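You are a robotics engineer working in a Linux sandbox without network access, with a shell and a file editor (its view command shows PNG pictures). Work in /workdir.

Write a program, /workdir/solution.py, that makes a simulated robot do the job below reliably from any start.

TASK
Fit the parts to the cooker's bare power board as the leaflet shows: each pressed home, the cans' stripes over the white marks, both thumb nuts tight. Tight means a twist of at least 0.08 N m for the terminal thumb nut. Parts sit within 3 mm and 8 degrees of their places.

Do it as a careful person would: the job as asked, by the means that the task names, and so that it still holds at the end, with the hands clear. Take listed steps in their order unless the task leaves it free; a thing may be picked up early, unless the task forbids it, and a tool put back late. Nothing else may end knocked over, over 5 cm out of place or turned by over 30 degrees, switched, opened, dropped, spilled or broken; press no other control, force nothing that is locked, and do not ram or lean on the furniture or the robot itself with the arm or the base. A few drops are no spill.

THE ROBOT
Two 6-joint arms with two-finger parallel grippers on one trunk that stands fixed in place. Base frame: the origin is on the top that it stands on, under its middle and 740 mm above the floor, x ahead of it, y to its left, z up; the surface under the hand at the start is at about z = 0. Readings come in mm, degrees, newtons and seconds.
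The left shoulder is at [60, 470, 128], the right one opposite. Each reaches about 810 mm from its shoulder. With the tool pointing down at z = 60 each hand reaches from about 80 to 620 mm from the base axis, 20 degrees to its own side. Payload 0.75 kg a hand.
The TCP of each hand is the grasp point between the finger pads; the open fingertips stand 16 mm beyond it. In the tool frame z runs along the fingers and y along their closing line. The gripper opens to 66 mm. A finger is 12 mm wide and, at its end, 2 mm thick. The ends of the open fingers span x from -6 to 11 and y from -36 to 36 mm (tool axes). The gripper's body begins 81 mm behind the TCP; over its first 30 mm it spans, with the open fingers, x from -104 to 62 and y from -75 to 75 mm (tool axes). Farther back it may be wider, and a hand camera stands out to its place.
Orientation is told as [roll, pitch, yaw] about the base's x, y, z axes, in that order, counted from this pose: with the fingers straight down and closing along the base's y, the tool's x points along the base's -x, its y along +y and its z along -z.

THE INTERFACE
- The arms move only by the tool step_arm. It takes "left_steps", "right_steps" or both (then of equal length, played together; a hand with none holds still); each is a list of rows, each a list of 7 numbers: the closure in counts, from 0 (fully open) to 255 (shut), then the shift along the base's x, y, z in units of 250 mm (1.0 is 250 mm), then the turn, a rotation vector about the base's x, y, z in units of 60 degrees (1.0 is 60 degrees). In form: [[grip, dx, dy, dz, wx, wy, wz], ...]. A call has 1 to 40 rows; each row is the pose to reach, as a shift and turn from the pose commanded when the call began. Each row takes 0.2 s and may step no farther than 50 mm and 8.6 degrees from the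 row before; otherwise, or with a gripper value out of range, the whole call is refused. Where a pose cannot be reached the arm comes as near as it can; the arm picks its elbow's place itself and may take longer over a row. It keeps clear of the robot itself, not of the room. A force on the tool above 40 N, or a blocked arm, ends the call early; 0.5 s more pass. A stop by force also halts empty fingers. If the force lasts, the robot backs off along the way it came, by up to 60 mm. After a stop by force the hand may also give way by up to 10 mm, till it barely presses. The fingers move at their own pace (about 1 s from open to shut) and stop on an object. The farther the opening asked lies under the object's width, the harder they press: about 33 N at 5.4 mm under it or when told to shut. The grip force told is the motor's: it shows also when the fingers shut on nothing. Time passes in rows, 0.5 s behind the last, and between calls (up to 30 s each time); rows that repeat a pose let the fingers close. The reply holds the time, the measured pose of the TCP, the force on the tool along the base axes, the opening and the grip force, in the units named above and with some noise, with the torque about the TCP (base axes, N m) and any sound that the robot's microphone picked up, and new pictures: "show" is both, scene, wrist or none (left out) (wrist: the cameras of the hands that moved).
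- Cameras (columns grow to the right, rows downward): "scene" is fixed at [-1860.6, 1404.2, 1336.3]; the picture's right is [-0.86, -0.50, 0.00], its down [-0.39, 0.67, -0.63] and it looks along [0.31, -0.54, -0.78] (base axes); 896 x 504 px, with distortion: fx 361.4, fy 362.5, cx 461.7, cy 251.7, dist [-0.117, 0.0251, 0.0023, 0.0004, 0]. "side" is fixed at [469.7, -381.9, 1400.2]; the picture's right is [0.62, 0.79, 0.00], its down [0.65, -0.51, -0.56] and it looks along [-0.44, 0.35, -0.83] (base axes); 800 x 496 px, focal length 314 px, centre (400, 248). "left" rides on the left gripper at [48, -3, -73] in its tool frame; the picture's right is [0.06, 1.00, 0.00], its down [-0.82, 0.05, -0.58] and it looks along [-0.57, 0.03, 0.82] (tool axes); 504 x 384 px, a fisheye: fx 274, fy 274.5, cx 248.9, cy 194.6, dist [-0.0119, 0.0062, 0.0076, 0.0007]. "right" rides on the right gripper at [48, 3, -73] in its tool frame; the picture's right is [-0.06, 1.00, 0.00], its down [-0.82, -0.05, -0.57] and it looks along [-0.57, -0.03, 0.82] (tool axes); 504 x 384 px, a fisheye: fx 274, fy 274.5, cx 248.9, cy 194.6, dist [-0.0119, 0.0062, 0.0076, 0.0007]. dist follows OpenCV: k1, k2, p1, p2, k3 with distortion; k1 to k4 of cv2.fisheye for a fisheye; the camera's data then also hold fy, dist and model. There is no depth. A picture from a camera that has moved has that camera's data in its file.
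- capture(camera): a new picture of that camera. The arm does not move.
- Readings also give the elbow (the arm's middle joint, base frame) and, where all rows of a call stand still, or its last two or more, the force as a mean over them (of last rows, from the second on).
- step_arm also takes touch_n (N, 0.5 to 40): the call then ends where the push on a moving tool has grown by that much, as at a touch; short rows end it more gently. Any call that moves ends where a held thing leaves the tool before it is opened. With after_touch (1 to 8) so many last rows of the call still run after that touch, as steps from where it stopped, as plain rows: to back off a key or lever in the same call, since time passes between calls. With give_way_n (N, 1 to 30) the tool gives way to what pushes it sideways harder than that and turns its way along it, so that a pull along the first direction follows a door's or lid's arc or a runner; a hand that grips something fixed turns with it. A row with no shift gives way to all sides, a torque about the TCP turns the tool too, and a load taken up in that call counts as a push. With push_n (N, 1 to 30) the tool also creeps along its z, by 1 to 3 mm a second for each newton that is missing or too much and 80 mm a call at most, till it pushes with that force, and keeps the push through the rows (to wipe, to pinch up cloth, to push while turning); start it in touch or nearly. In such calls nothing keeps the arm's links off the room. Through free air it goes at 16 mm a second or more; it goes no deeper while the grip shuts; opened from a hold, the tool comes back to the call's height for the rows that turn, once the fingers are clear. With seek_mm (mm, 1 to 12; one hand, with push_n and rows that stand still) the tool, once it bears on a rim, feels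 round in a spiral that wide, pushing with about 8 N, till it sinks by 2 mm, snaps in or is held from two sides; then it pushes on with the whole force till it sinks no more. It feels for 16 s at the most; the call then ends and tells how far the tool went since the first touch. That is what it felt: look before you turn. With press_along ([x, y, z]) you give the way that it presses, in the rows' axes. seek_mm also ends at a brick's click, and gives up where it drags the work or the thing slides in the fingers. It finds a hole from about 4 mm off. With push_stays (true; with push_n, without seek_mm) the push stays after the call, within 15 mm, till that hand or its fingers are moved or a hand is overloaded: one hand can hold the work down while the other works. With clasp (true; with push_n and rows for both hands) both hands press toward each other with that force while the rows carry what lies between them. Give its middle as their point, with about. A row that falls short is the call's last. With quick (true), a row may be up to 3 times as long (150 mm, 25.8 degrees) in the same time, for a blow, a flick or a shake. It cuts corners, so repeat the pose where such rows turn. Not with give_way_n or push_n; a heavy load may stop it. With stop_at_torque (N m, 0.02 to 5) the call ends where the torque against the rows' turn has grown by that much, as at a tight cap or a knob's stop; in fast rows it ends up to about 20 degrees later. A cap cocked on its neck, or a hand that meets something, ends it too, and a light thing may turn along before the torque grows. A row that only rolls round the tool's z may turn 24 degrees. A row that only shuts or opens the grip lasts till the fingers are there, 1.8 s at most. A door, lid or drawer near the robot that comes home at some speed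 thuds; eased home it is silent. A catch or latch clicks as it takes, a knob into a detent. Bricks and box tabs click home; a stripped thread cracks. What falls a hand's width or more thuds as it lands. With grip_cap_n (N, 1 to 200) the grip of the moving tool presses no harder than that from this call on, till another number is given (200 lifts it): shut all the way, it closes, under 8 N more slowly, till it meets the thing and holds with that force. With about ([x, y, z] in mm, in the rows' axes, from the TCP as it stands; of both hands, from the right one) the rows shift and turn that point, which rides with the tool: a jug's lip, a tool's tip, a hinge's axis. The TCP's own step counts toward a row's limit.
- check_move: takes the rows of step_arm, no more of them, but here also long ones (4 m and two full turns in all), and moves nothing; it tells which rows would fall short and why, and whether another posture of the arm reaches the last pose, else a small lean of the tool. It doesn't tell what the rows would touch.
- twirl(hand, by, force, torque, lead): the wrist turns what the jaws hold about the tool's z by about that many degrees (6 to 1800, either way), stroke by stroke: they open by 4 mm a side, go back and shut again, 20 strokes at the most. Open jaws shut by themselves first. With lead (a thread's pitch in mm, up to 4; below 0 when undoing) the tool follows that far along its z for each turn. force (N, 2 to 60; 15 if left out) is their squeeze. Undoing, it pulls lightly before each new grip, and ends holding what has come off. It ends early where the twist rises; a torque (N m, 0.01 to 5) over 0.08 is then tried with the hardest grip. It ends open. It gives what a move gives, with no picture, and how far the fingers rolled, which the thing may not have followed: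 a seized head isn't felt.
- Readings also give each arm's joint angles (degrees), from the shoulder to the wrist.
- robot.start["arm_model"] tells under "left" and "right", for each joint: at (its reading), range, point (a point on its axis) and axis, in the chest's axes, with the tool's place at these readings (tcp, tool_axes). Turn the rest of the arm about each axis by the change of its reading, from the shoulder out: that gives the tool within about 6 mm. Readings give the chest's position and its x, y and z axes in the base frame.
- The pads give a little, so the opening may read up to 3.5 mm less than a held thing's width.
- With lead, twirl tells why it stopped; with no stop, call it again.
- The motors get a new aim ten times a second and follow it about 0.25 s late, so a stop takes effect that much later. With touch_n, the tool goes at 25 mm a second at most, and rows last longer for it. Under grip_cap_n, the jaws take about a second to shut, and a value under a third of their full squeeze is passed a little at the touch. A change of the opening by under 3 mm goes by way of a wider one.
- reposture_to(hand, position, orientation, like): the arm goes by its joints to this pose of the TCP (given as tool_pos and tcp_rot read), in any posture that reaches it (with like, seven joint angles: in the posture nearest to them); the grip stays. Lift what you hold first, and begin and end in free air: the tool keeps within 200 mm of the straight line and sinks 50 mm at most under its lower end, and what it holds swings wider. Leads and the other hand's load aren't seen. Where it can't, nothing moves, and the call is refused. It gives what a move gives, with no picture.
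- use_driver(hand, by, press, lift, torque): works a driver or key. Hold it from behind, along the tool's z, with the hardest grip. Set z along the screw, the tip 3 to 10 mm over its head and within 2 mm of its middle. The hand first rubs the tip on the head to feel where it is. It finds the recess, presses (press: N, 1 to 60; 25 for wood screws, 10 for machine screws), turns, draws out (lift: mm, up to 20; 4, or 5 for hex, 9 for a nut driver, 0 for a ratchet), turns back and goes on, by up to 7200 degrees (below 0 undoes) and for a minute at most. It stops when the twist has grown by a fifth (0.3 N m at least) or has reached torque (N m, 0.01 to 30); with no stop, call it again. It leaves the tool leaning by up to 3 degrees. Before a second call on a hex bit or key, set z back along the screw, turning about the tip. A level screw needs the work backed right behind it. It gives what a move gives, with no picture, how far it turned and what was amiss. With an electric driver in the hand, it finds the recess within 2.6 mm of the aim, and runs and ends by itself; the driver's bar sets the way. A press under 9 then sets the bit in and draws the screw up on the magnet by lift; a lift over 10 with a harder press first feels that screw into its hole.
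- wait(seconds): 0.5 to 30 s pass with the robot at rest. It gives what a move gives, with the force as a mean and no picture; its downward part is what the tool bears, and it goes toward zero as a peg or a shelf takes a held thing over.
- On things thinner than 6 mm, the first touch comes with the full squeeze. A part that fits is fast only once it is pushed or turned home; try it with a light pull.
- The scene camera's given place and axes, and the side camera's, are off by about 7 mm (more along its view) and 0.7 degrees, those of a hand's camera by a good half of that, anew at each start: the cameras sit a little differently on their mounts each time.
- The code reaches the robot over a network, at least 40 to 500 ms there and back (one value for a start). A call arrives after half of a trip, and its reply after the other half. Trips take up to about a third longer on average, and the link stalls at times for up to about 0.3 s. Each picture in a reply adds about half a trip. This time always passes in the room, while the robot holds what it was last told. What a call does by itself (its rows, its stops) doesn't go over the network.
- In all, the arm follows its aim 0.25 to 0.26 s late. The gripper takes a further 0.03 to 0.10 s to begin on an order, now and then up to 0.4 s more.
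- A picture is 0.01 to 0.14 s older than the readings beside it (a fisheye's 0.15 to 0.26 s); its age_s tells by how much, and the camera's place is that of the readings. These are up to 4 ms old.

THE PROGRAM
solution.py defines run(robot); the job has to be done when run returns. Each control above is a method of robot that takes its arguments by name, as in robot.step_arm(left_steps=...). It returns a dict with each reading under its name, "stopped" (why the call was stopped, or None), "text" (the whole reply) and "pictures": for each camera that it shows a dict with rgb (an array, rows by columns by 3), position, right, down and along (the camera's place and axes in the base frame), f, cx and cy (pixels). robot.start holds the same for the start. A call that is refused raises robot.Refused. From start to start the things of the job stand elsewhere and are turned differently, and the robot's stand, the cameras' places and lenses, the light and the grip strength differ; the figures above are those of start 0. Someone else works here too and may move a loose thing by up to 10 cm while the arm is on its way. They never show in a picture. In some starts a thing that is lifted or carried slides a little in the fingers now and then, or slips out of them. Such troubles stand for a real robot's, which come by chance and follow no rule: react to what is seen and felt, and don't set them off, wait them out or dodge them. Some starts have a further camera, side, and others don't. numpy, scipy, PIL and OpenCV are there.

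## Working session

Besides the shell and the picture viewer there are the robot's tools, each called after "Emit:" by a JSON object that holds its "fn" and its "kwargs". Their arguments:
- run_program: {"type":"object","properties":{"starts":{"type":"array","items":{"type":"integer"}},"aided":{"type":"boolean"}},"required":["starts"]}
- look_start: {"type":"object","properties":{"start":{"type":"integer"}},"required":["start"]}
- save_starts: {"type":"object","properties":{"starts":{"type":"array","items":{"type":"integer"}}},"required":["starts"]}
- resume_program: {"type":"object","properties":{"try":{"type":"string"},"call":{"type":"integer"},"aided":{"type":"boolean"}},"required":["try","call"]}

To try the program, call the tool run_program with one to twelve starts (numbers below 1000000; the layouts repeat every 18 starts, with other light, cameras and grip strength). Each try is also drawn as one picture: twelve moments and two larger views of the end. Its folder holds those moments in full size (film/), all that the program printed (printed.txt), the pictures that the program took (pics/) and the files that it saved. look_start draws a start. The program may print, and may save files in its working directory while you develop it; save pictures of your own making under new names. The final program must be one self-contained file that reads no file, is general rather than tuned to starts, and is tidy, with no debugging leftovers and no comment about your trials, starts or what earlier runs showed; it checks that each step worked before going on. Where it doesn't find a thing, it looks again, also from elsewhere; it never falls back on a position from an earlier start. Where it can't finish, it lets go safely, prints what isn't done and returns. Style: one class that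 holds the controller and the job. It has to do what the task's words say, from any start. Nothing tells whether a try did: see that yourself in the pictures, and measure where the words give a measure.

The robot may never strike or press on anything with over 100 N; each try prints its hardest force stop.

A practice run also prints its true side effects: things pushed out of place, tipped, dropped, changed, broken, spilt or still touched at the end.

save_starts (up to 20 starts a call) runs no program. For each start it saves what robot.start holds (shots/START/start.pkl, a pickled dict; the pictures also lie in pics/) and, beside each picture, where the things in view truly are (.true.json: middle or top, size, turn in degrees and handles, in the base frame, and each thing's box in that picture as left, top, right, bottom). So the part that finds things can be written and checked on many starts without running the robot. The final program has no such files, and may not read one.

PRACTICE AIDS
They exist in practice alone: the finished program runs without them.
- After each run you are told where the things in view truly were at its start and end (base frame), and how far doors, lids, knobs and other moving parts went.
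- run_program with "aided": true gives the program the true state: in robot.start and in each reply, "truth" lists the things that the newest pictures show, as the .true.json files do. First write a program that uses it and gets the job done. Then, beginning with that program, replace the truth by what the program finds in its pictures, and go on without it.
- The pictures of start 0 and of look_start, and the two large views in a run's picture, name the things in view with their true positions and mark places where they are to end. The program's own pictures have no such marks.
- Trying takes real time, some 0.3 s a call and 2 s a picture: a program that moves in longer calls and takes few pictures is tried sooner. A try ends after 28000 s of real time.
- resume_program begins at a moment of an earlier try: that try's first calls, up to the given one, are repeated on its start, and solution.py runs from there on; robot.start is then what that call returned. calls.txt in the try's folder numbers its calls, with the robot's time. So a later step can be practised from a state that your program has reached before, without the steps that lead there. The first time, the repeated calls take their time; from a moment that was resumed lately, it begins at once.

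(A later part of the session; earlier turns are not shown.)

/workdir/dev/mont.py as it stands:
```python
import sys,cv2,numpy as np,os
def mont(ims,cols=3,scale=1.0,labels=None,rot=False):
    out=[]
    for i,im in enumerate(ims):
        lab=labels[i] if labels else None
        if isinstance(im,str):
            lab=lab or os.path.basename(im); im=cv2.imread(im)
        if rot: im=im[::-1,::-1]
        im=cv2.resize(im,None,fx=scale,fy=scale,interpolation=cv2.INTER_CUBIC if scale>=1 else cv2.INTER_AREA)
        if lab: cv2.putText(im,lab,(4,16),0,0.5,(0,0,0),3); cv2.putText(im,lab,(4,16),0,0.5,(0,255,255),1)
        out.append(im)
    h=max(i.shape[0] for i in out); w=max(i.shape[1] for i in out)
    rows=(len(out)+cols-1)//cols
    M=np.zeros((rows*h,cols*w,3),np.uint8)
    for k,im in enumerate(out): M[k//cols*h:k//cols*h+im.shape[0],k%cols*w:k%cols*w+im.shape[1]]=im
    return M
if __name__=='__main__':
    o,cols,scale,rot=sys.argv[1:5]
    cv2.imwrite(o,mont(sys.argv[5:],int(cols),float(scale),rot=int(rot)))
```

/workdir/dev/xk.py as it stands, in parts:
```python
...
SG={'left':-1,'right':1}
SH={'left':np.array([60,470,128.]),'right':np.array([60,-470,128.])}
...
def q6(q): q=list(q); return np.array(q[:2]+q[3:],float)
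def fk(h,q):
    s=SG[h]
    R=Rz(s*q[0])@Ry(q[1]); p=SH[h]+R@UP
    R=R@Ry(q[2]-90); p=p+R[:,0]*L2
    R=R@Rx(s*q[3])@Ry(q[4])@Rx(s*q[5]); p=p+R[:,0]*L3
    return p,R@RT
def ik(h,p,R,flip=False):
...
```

View /tmp/a.png

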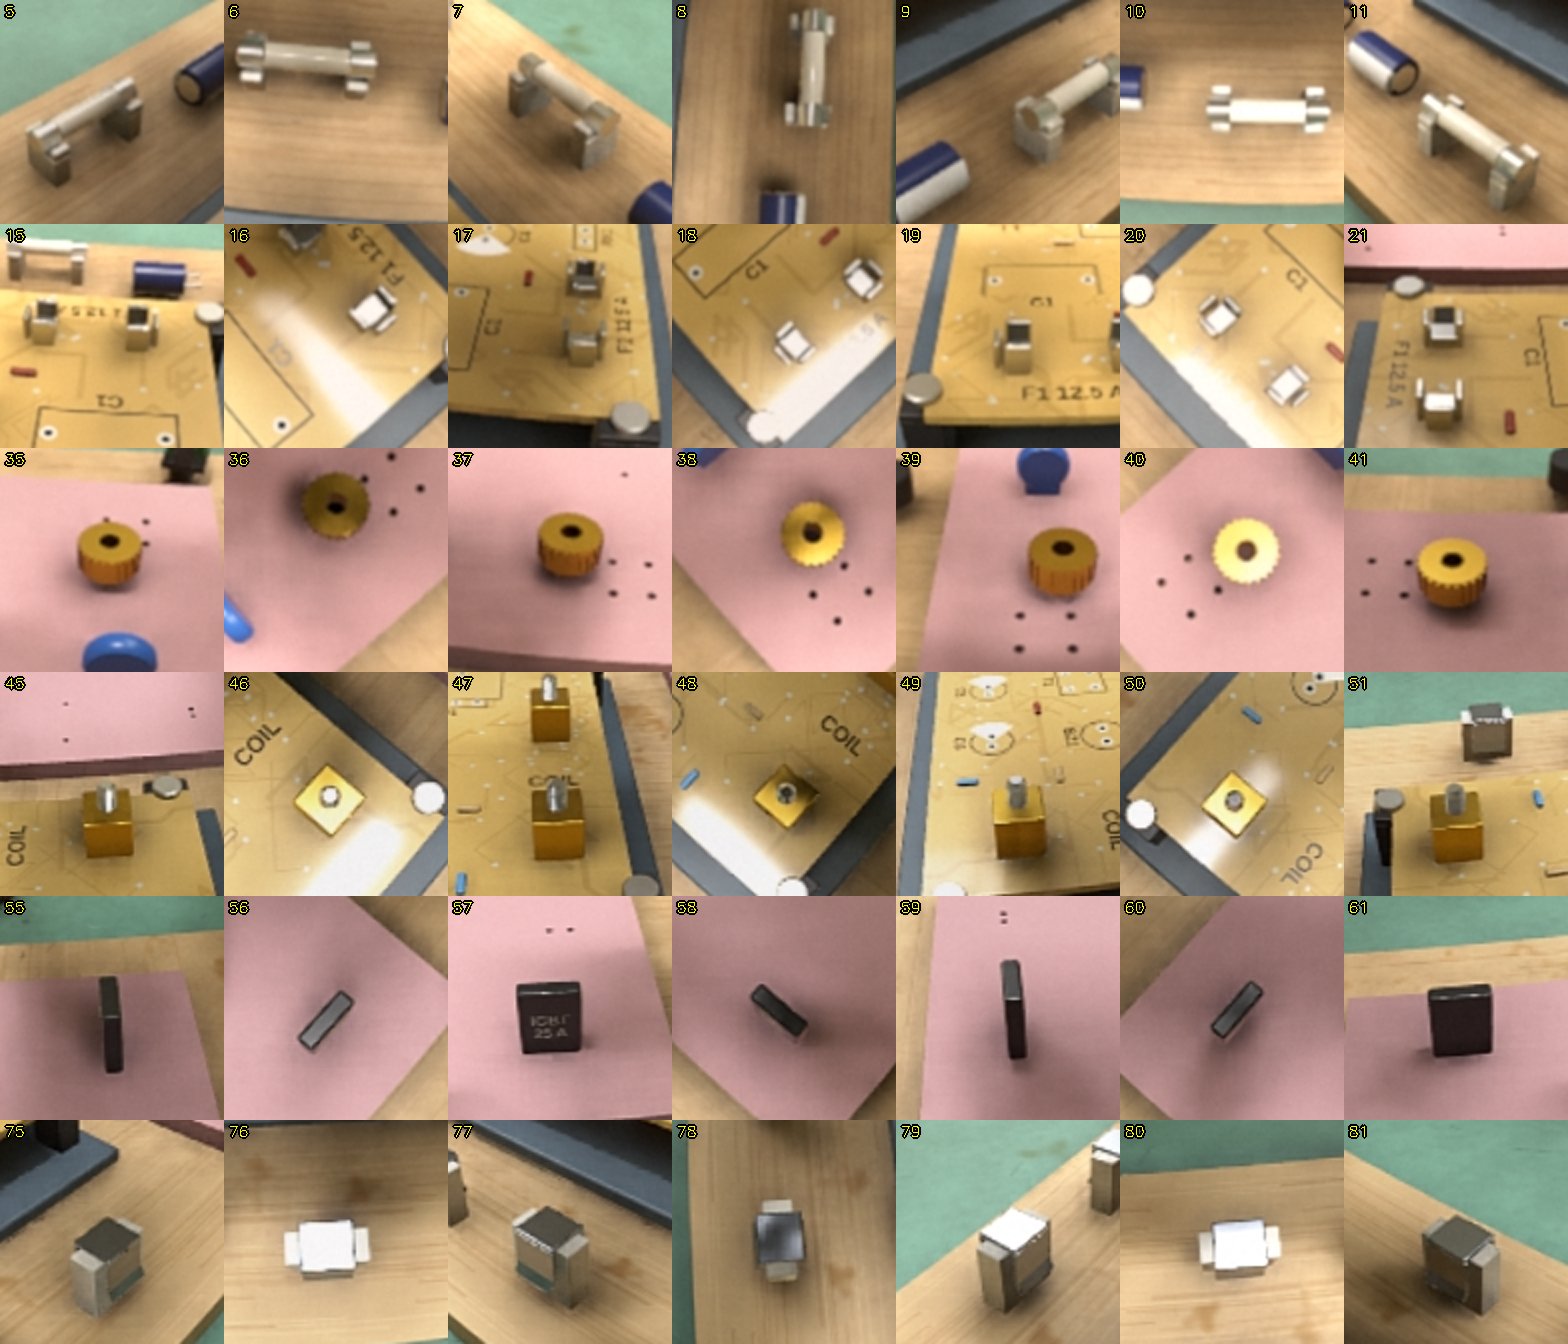

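View /tmp/b.png

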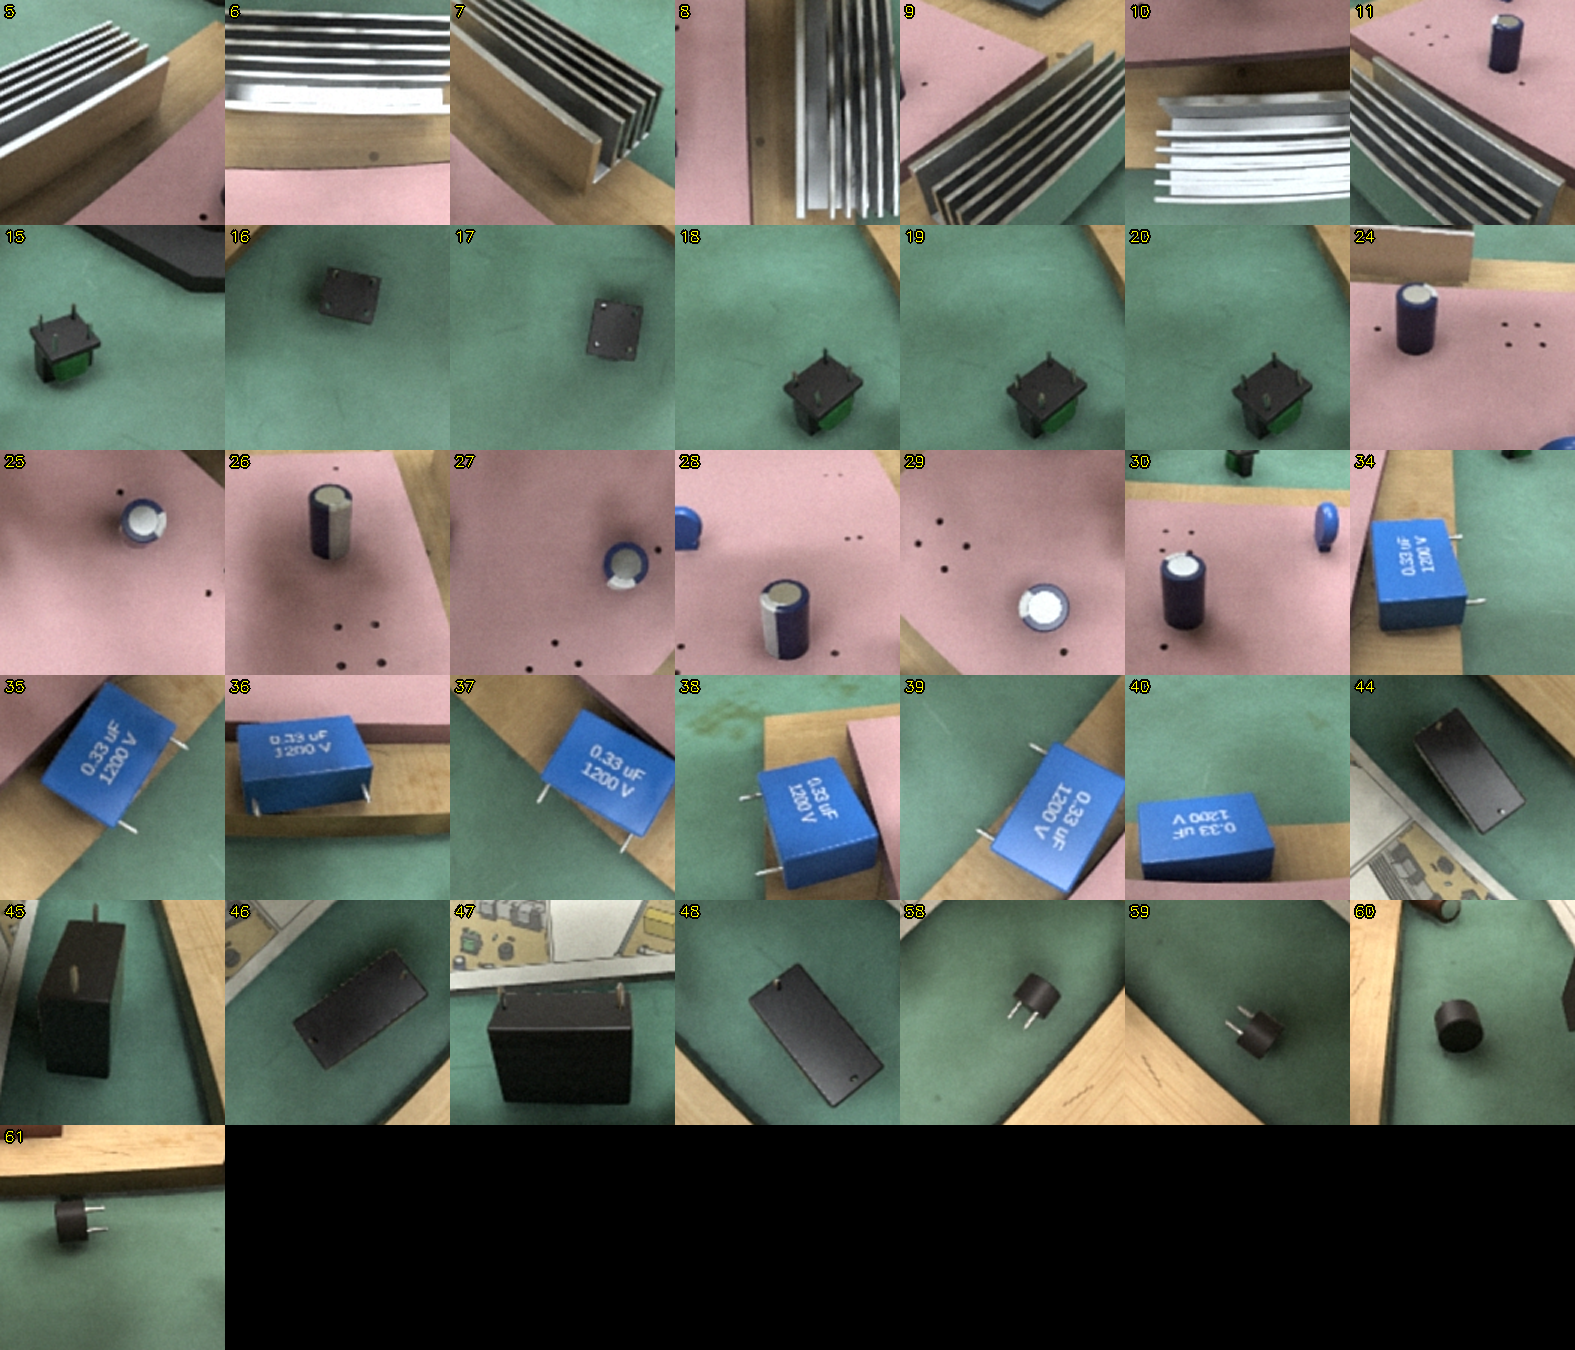

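View /tmp/pcb.png

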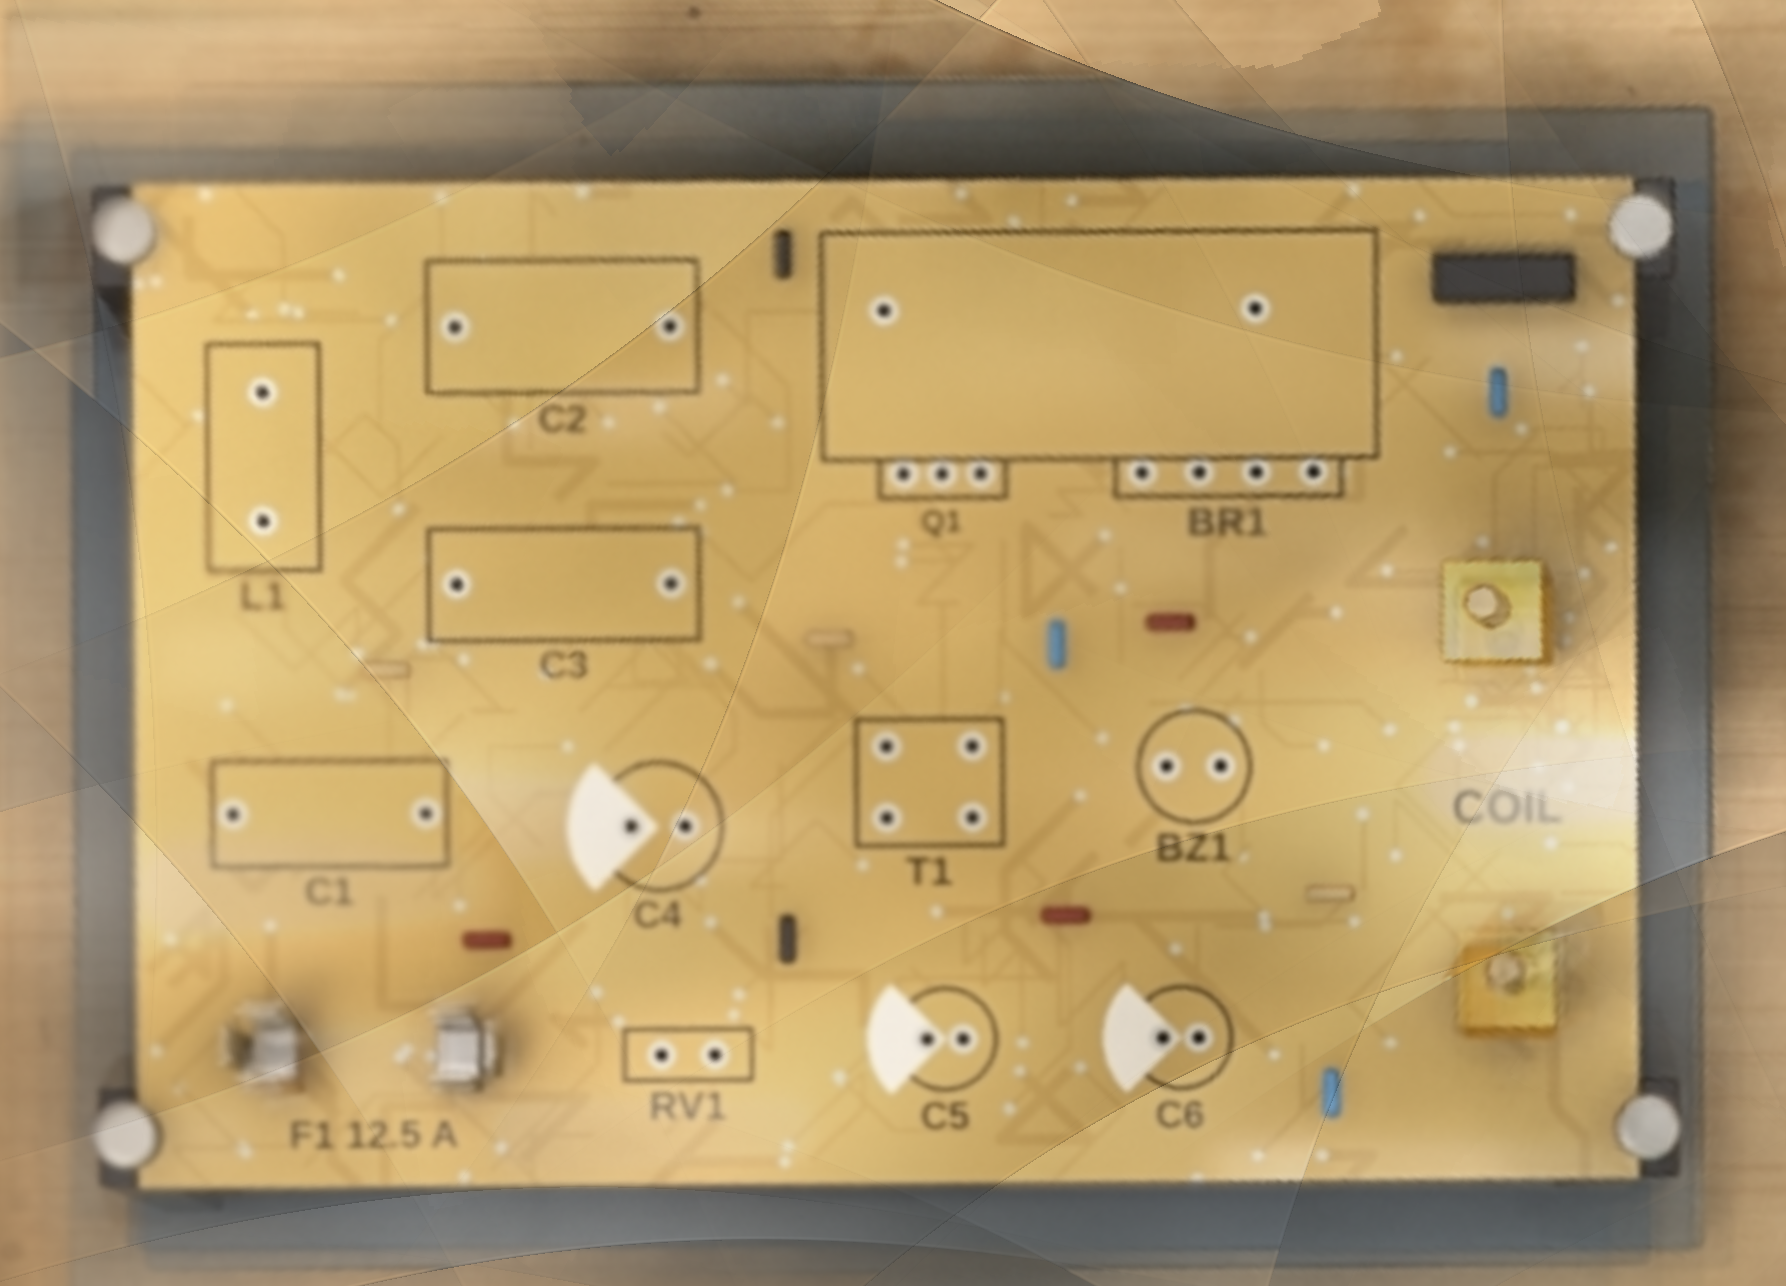

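```bash
mkdir -p /workdir/src && cd /workdir/src && cat > 00_head.py <<'E'
"""Fits the parts to the cooker's power board, in the order of the leaflet.

Lengths are in mm and angles in degrees; a pose is a 4 x 4 matrix.  The board's
frame has x along the board's long side, y towards the heat sink and z = 0 on
the bench.  A part's frame has its origin under the middle of its body and is
parallel to the board's frame once the part is fitted.
"""
from itertools import product
from types import SimpleNamespace as Record

import cv2
import numpy as np
from scipy import ndimage
from scipy.spatial.transform import Rotation

E
cat > 10_geometry.py <<'E'
# ------------------------------------------------------------------ geometry

X, Y, Z = range(3)
EYE = np.eye(3)
DOWN = np.diag([-1.0, 1.0, -1.0])


def turn(axis, degrees):
    """Rotation matrices about a coordinate axis."""
    angle = np.radians(degrees)
    i, j = (axis + 1) % 3, (axis + 2) % 3
    R = np.zeros(np.shape(angle) + (3, 3))
    R[..., axis, axis] = 1
    R[..., i, i] = R[..., j, j] = np.cos(angle)
    R[..., j, i] = np.sin(angle)
    R[..., i, j] = -R[..., j, i]
    return R


def spin(vector):
    """Rotation matrices of rotation vectors."""
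    return Rotation.from_rotvec(vector, degrees=True).as_matrix()


def spin_vector(R):
    return Rotation.from_matrix(R).as_rotvec(degrees=True)


def pose(R=EYE, p=(0, 0, 0)):
    T = np.zeros(np.broadcast_shapes(np.shape(R)[:-2], np.shape(p)[:-1]) + (4, 4))
    T[..., :3, :3], T[..., :3, 3], T[..., 3, 3] = R, p, 1
    return T


def shift(x=0.0, y=0.0, z=0.0):
    return pose(EYE, np.stack(np.broadcast_arrays(x, y, z), -1))


def inverse(T):
    R = T[..., :3, :3].swapaxes(-1, -2)
    return pose(R, -(R @ T[..., :3, 3:])[..., 0])


def apply(T, points):
    """Points (n x 3) as seen from the frame that the poses T are given in."""
    return np.asarray(points) @ T[..., :3, :3].swapaxes(-1, -2) + T[..., None, :3, 3]


def norm(vectors):
    return np.linalg.norm(vectors, axis=-1)


def unit(vectors):
    return vectors / (norm(vectors)[..., None] + 1e-12)


def bearing(vectors):
    return np.degrees(np.arctan2(vectors[..., Y], vectors[..., X]))


def wrap(degrees):
    return (degrees + 180) % 360 - 180


# ---------------------------------------------------------------- kinematics

UPPER_ARM, FOREARM, HAND = np.array([59.55, 0, 300]), 300.0, 199.7
WRIST_TO_TOOL = turn(Y, 90)
JOINT_MIN = np.array([-170, -99, 7, -170, -100, -169])
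JOINT_MAX = np.array([170, 65, 172, 170, 121, 169])


def links(arm, q):
    """Poses of the six links, each at its joint, and of the tool."""
    q = np.moveaxis(q * arm.sense, -1, 0)
    waist = turn(Z, q[0])
    upper = waist @ turn(Y, q[1])
    fore = upper @ turn(Y, q[2] - 90)
    rolled = fore @ turn(X, q[3])
    bent = rolled @ turn(Y, q[4])
    hand = bent @ turn(X, q[5])
    elbow = arm.shoulder + upper @ UPPER_ARM
    wrist = elbow + fore[..., X] * FOREARM
    return [pose(waist, arm.shoulder), pose(upper, arm.shoulder), pose(fore, elbow),
            pose(rolled, wrist), pose(bent, wrist), pose(hand, wrist),
            pose(hand @ WRIST_TO_TOOL, wrist + hand[..., X] * HAND)]


def forward(arm, q):
    return links(arm, q)[-1]


def backward(arm, T, flipped=False):
    """Joint angles for tool poses, the elbow up; NaN where the arm is too short."""
    wrist = T[..., :3, 3] - T[..., :3, Z] * HAND - arm.shoulder
    upper, span = norm(UPPER_ARM), norm(wrist)
    span = np.where((span > 100) & (span < upper + FOREARM - 12), span, np.nan)
    rise = np.degrees(np.arcsin(wrist[..., Z] / span))
    lift = np.degrees(np.arccos((upper ** 2 + span ** 2 - FOREARM ** 2) / (2 * upper * span)))
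    dip = np.degrees(np.arccos((FOREARM ** 2 + span ** 2 - upper ** 2) / (2 * FOREARM * span))) - rise
    q0 = bearing(wrist)
    q1 = 90 - rise - lift - np.degrees(np.arctan2(UPPER_ARM[X], UPPER_ARM[Z]))
    M = (turn(Z, q0) @ turn(Y, dip)).swapaxes(-1, -2) @ T[..., :3, :3] @ WRIST_TO_TOOL.T
    s = np.where(flipped, -1, 1)
    q3 = np.degrees(np.arctan2(s * M[..., 1, 0], -s * M[..., 2, 0]))
    q4 = s * np.degrees(np.arccos(np.clip(M[..., 0, 0], -1, 1)))
    q5 = np.degrees(np.arctan2(s * M[..., 0, 1], s * M[..., 0, 2]))
    return np.stack([q0, q1, dip + 90 - q1, q3, q4, q5], -1) * arm.sense


def within_limits(q, margin=0):
    return ((q > JOINT_MIN + margin) & (q < JOINT_MAX - margin)).all(-1)


def jacobian(arm, q, point):
    """Motion of a point of the hand (mm; rows 0 to 2) and its turn for a degree of each joint."""
    frames = links(arm, q)[:6]
    axes = np.array([T[:3, axis] for T, axis in zip(frames, (Z, Y, Y, X, Y, X))]) * arm.sense[:, None]
    levers = point - np.array([T[:3, 3] for T in frames])
    return np.vstack([np.radians(np.cross(axes, levers)).T, axes.T])


def weight_torques(arm, q):
    """Rough torques (N m) of the arm's own weight about its joints."""
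    frames = links(arm, q)
    masses = ((1, 0.79, UPPER_ARM * 0.7), (2, 0.74, (186, 0, 0)), (4, 0.12, (47, 0, 0)), (5, 0.85, (105, 0, 18)))
    torques = np.zeros(np.shape(q))
    for link, mass, centre in masses:
        centre = apply(frames[link], [centre])[..., 0, :]
        for joint, axis in enumerate((Z, Y, Y, X, Y, X)[:link + 1]):
            a, lever = frames[joint][..., :3, axis], centre - frames[joint][..., :3, 3]
            torques[..., joint] += 0.00981 * mass * (a[..., Y] * lever[..., X] - a[..., X] * lever[..., Y])
    return torques * arm.sense


# -------------------------------------------------------------------- lenses

def distortion(lens, angle):
    k, a = lens.dist, angle * angle
    return 1 + a * (k[0] + a * (k[1] + a * (k[2] + a * k[3])))


def to_pixels(lens, points):
    """Pixels of points that are given in a fisheye camera's frame."""
    radius = np.hypot(points[..., X], points[..., Y]) + 1e-9
    angle = np.arctan2(radius, points[..., Z])
    return points[..., :2] * (angle * distortion(lens, angle) / radius)[..., None] * lens.focal + lens.centre


def to_rays(lens, pixels):
    plane = (np.asarray(pixels) - lens.centre) / lens.focal
    angle = radius = norm(plane) + 1e-9
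    for _ in range(5):
        angle = radius / distortion(lens, angle)
    return np.concatenate([plane * (np.sin(angle) / radius)[..., None], np.cos(angle)[..., None]], -1)


def project(view, points):
    return to_pixels(view.lens, (points - view.pose[:3, 3]) @ view.pose[:3, :3])


def on_level(view, pixels, z):
    """Where the rays of pixels meet the level z."""
    rays = to_rays(view.lens, pixels) @ view.pose[:3, :3].T
    return view.pose[:3, 3] + rays * (z - view.pose[Z, 3]) / np.minimum(rays[..., Z:], -0.05)


def sample(image, pixels):
    """An image's values at pixels of any shape, interpolated; zero outside."""
    flat = pixels.reshape(-1, 2).astype(np.float32)
    count = len(flat)
    flat = np.concatenate([flat, np.zeros((512 - count % 512, 2), np.float32)]).reshape(-1, 512, 2)
    values = cv2.remap(image, flat, None, cv2.INTER_LINEAR)
    return values.reshape((-1,) + image.shape[2:])[:count].reshape(pixels.shape[:-1] + image.shape[2:])


E
cd /workdir/dev; cat > /tmp/m1.py <<'E'
import sys; sys.path.insert(0,'/workdir/dev')
from xv import *
from mont import mont
ims=[]
for s in range(20):
    st=pickle.load(open(f'/workdir/shots/{s}/start.pkl','rb'))
    print(s,st['left_tool_pos'],st['left_tcp_rot'],st['right_tool_pos'],st['right_tcp_rot'],st['chest position'])
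    ims.append([st['pictures'][h]['rgb'].max(2) for h in('left','right')])
ims=np.array(ims)
m=(ims<75).mean(0)
cv2.imwrite('/tmp/a.png',np.hstack(list(m*255)))
print(st['arm_model']['left'])
E
python3 /tmp/m1.py
```

```text
0 [338.5, 105.3, 228.5] [0.6, 0.5, 0.0] [356.1, -219.5, 230.0] [-0.4, 0.4, 0.1] [-0.0, -0.1, 127.9]
1 [350.3, 56.1, 227.3] [0.8, 0.5, 0.1] [305.1, -180.6, 267.4] [-0.5, 0.2, 0.1] [0.0, -0.1, 128.0]
2 [335.7, 113.0, 229.6] [0.4, 0.5, -0.1] [311.5, -168.6, 229.5] [-0.5, 0.4, 0.1] [-0.0, 0.1, 128.1]
3 [326.3, 137.4, 228.8] [0.5, 0.5, -0.1] [332.9, -121.3, 228.5] [-0.6, 0.5, 0.1] [-0.0, 0.1, 128.1]
4 [325.8, 139.8, 228.9] [0.6, 0.4, -0.1] [324.2, -144.6, 279.5] [-0.4, 0.3, 0.0] [0.0, -0.0, 128.2]
5 [350.8, 49.4, 228.0] [0.7, 0.5, 0.0] [305.4, -180.0, 281.3] [-0.5, 0.4, 0.1] [-0.0, 0.0, 127.9]
6 [350.8, 50.3, 227.7] [0.7, 0.5, -0.1] [333.6, -253.1, 281.0] [-0.4, 0.4, 0.1] [-0.1, -0.1, 128.0]
7 [343.3, 88.3, 257.7] [0.6, 0.5, -0.1] [349.8, -229.9, 230.1] [-0.5, 0.4, 0.0] [0.0, 0.1, 128.2]
8 [332.0, 123.9, 229.2] [0.6, 0.4, -0.1] [305.6, -179.5, 256.0] [-0.6, 0.5, 0.0] [-0.1, 0.1, 128.0]
9 [274.8, 93.7, 277.0] [0.6, 0.3, 0.0] [319.2, -153.8, 229.4] [-0.6, 0.4, 0.0] [-0.1, -0.2, 128.0]
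10 [290.2, 8.9, 228.0] [0.7, 0.4, 0.0] [273.9, -224.2, 310.5] [-0.5, 0.4, 0.2] [-0.1, 0.1, 128.0]
11 [339.7, 101.6, 227.8] [0.7, 0.4, 0.0] [331.9, -254.8, 258.6] [-0.4, 0.4, 0.1] [-0.0, -0.1, 128.1]
12 [395.4, 470.0, 204.6] [0.1, 0.5, -0.3] [337.8, -407.3, 321.6] [-0.2, 0.4, -0.3] [-0.0, 0.1, 128.1]
13 [347.6, 68.6, 228.0] [0.6, 0.5, 0.0] [297.2, -193.1, 275.4] [-0.3, 0.3, 0.1] [0.1, 0.1, 127.9]
14 [396.3, 469.7, 227.9] [0.1, 0.5, 0.0] [377.4, -357.0, 230.6] [-0.3, 0.4, 0.1] [-0.0, -0.0, 128.2]
15 [348.0, 69.7, 228.1] [0.6, 0.4, -0.1] [318.1, -270.4, 230.2] [-0.2, 0.6, 0.0] [-0.2, 0.0, 128.1]
16 [326.8, 136.1, 229.2] [0.5, 0.4, 0.0] [320.3, -150.7, 228.9] [-0.6, 0.5, 0.1] [0.1, 0.0, 128.1]
17 [297.5, 193.3, 268.8] [0.5, 0.3, 0.0] [336.4, -111.2, 228.3] [-0.6, 0.5, 0.1] [-0.1, -0.2, 128.0]
18 [277.6, 85.0, 281.0] [0.6, 0.4, -0.1] [339.4, -244.7, 230.3] [-0.3, 0.5, 0.1] [-0.0, -0.0, 128.0]
19 [335.3, 114.7, 228.5] [0.6, 0.5, -0.1] [314.7, -162.6, 229.3] [-0.6, 0.4, 0.0] [-0.1, -0.0, 127.8]
{'at': [52.23, 19.15, 0.0, 63.88, 0.0, 97.79, 52.11], 'range': [[-175.0, 175.0], [-104.0, 70.0], [0.0, 0.0], [2.0, 178.0], [-175.0, 175.0], [-105.0, 126.0], [-175.0, 175.0]], 'point': [[60.0, 470.0, -48.0], [60.0, 470.0, 0.0], [60.0, 470.0, 0.0], [154.7, 347.7, 263.9], [276.3, 190.8, 288.2], [337.1, 112.3, 300.3], [336.2, 113.5, 195.6]], 'axis': [[0.0, 0.0, -1.0], [0.7905, 0.6125, 0.0], [0.0, 0.0, 0.0], [0.7905, 0.6125, 0.0], [-0.6079, 0.7846, -0.1214], [0.7905, 0.6125, 0.0], [0.0088, -0.0113, 0.9999]], 'slides': [False, False, False, False, False, False, False], 'tcp': [335.4, 114.6, 100.6], 'tool_axes': [[-1.0, 0.0013, 0.008], [0.0014, 0.9999, 0.0113], [-0.008, 0.0113, -0.9999]]}[ WARN:0@0.358] global loadsave.cpp:1063 imwrite_ Unsupported depth image for selected encoder is fallbacked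 to CV_8U.
```

View /tmp/a.png

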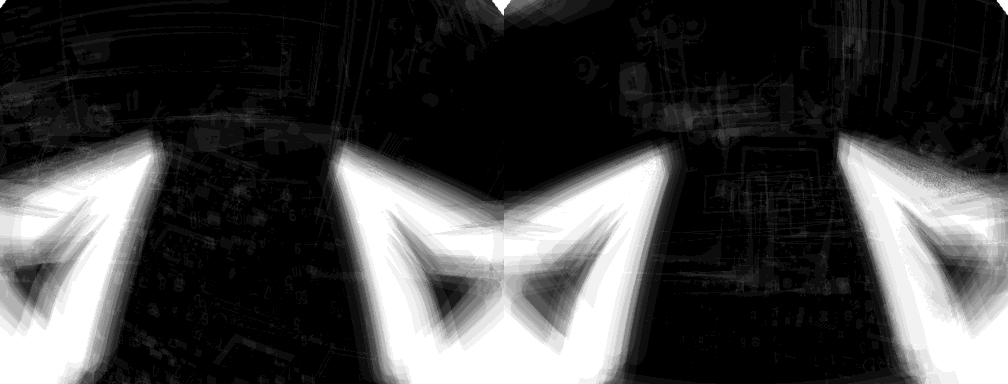

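```bash
cd /workdir/dev; cat > /tmp/m1.py <<'E'
import sys; sys.path.insert(0,'/workdir/dev')
import xk,pickle
exec(open('/workdir/src/00_head.py').read()+open('/workdir/src/10_geometry.py').read())
np.set_printoptions(suppress=True,linewidth=200,precision=2)
A={h:Record(shoulder=xk.SH[h],sense=np.array([s,1,1,s,1,s])) for h,s in xk.SG.items()}
q=np.array([20,10,70,30,60,40.])
for h in A: print(abs(forward(A[h],q)[:3,3]-xk.fk(h,q)[0]).max(),backward(A[h],forward(A[h],q)),weight_torques(A[h],q))
for run in ['003_start9','003_start8','003_start0','004_start6']:
    L=pickle.load(open(f'/workdir/runs/{run}/log.pkl','rb'))
    for h in A:
        rows=[];prev=None
        for o in L[1:]:
            if o['hand']!=h: continue
            q=xk.q6(o[h+'_joint angles']); qc=xk.ik(h,*o['cmd'])
            if prev is not None and qc is not None and not o['stopped'] and abs(q-qc).max()<6: rows.append((q-qc,q-prev,weight_torques(A[h],q)))
            prev=q
        if len(rows)<15: continue
        e,d,g=np.array(rows).transpose(1,0,2)
        s=''
        for j in range(6):
            m=abs(d[:,j])>1.5
            M=np.c_[np.ones(m.sum()),g[m,j],-np.sign(d[m,j]),-np.sign(d[m,j])*abs(g[m,j])]
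            if j in(0,3,4,5): M=M[:,:3]
            x=np.linalg.lstsq(M,e[m,j],rcond=1e-6)[0]; s+=f' |{x} {np.std(M@x-e[m,j]):.2f}'
        print(run,h,len(e),s)
print(g.mean(0),g.std(0))
E
python3 /tmp/m1.py
```

```text
0.0 [20. 10. 70. 30. 60. 40.] [-0.    7.28  4.82 -0.29  0.61  0.11]
0.0 [20. 10. 70. 30. 60. 40.] [ 0.    7.28  4.82 -0.29  0.61  0.11]
003_start9 left 56  |[-0.21  0.    0.04] 0.39 |[-0.89  0.14  0.73  0.05] 0.76 |[-3.7   0.99 -1.35  0.42] 1.34 |[ 0.46 -1.44  0.4 ] 0.60 |[ 0.63 -0.71  0.18] 1.34 |[ -0.29 -16.68  -0.05] 0.62
003_start9 right 55  |[-0.13  0.    0.11] 0.35 |[-0.87  0.21  0.17  0.11] 0.56 |[-2.17  0.46  2.3  -0.46] 0.89 |[ 0.34 -1.74  0.33] 0.58 |[ 0.9  -2.25  0.57] 0.94 |[ -0.31 -13.66   0.12] 0.46
003_start8 left 54  |[-0.23  0.    0.13] 0.58 |[-0.59  0.14  0.24  0.1 ] 0.61 |[-14.14   3.43 -17.32   4.37] 0.88 |[ 0.39 -2.49  0.59] 0.68 |[ 0.9  -0.75  0.09] 1.05 |[ -0.18 -23.3   -0.08] 0.80
003_start8 right 56  |[-0.12  0.    0.15] 0.37 |[-1.02  0.21  0.33  0.07] 0.57 |[-2.73  0.7   6.97 -1.63] 0.77 |[ 0.29 -2.32  0.41] 0.54 |[ 0.76 -2.44  0.4 ] 0.92 |[ -0.16 -18.24   0.1 ] 0.46
003_start0 left 54  |[-0.12  0.    0.15] 0.33 |[-1.31  0.21  0.91 -0.  ] 0.60 |[ 1.94 -0.52  0.67 -0.13] 1.06 |[ 0.39 -1.78  0.5 ] 0.66 |[ 0.92  0.41 -0.2 ] 1.11 |[-0.28 -3.01 -0.07] 0.55
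003_start0 right 57  |[-0.1   0.    0.08] 0.43 |[-0.59  0.17  0.02  0.13] 0.49 |[-3.34  0.76  0.48 -0.05] 0.78 |[ 0.23 -2.28  0.48] 0.53 |[ 0.87 -1.22  0.33] 0.84 |[ -0.21 -29.64   0.14] 0.56
004_start6 left 29  |[-0.3   0.    0.19] 0.63 |[-2.58  0.44  0.28  0.14] 0.95 |[-0.47 -0.06  0.04  0.23] 1.55 |[ 0.58 -0.87  0.52] 0.97 |[ 1.75 -2.54  0.86] 1.14 |[ -0.31 -16.89   0.74] 0.99
004_start6 right 39  |[0.12 0.   0.09] 0.48 |[-2.03  0.51  0.89  0.  ] 0.62 |[-0.93  0.24  0.42 -0.02] 0.50 |[-0.16 -0.26  0.34] 0.70 |[ 0.64 -1.31  0.4 ] 0.63 |[  0.   -13.18   0.35] 0.72
[ 0.    4.1   3.53  0.01 -0.18 -0.  ] [0.   1.46 0.45 0.22 0.27 0.01]
```

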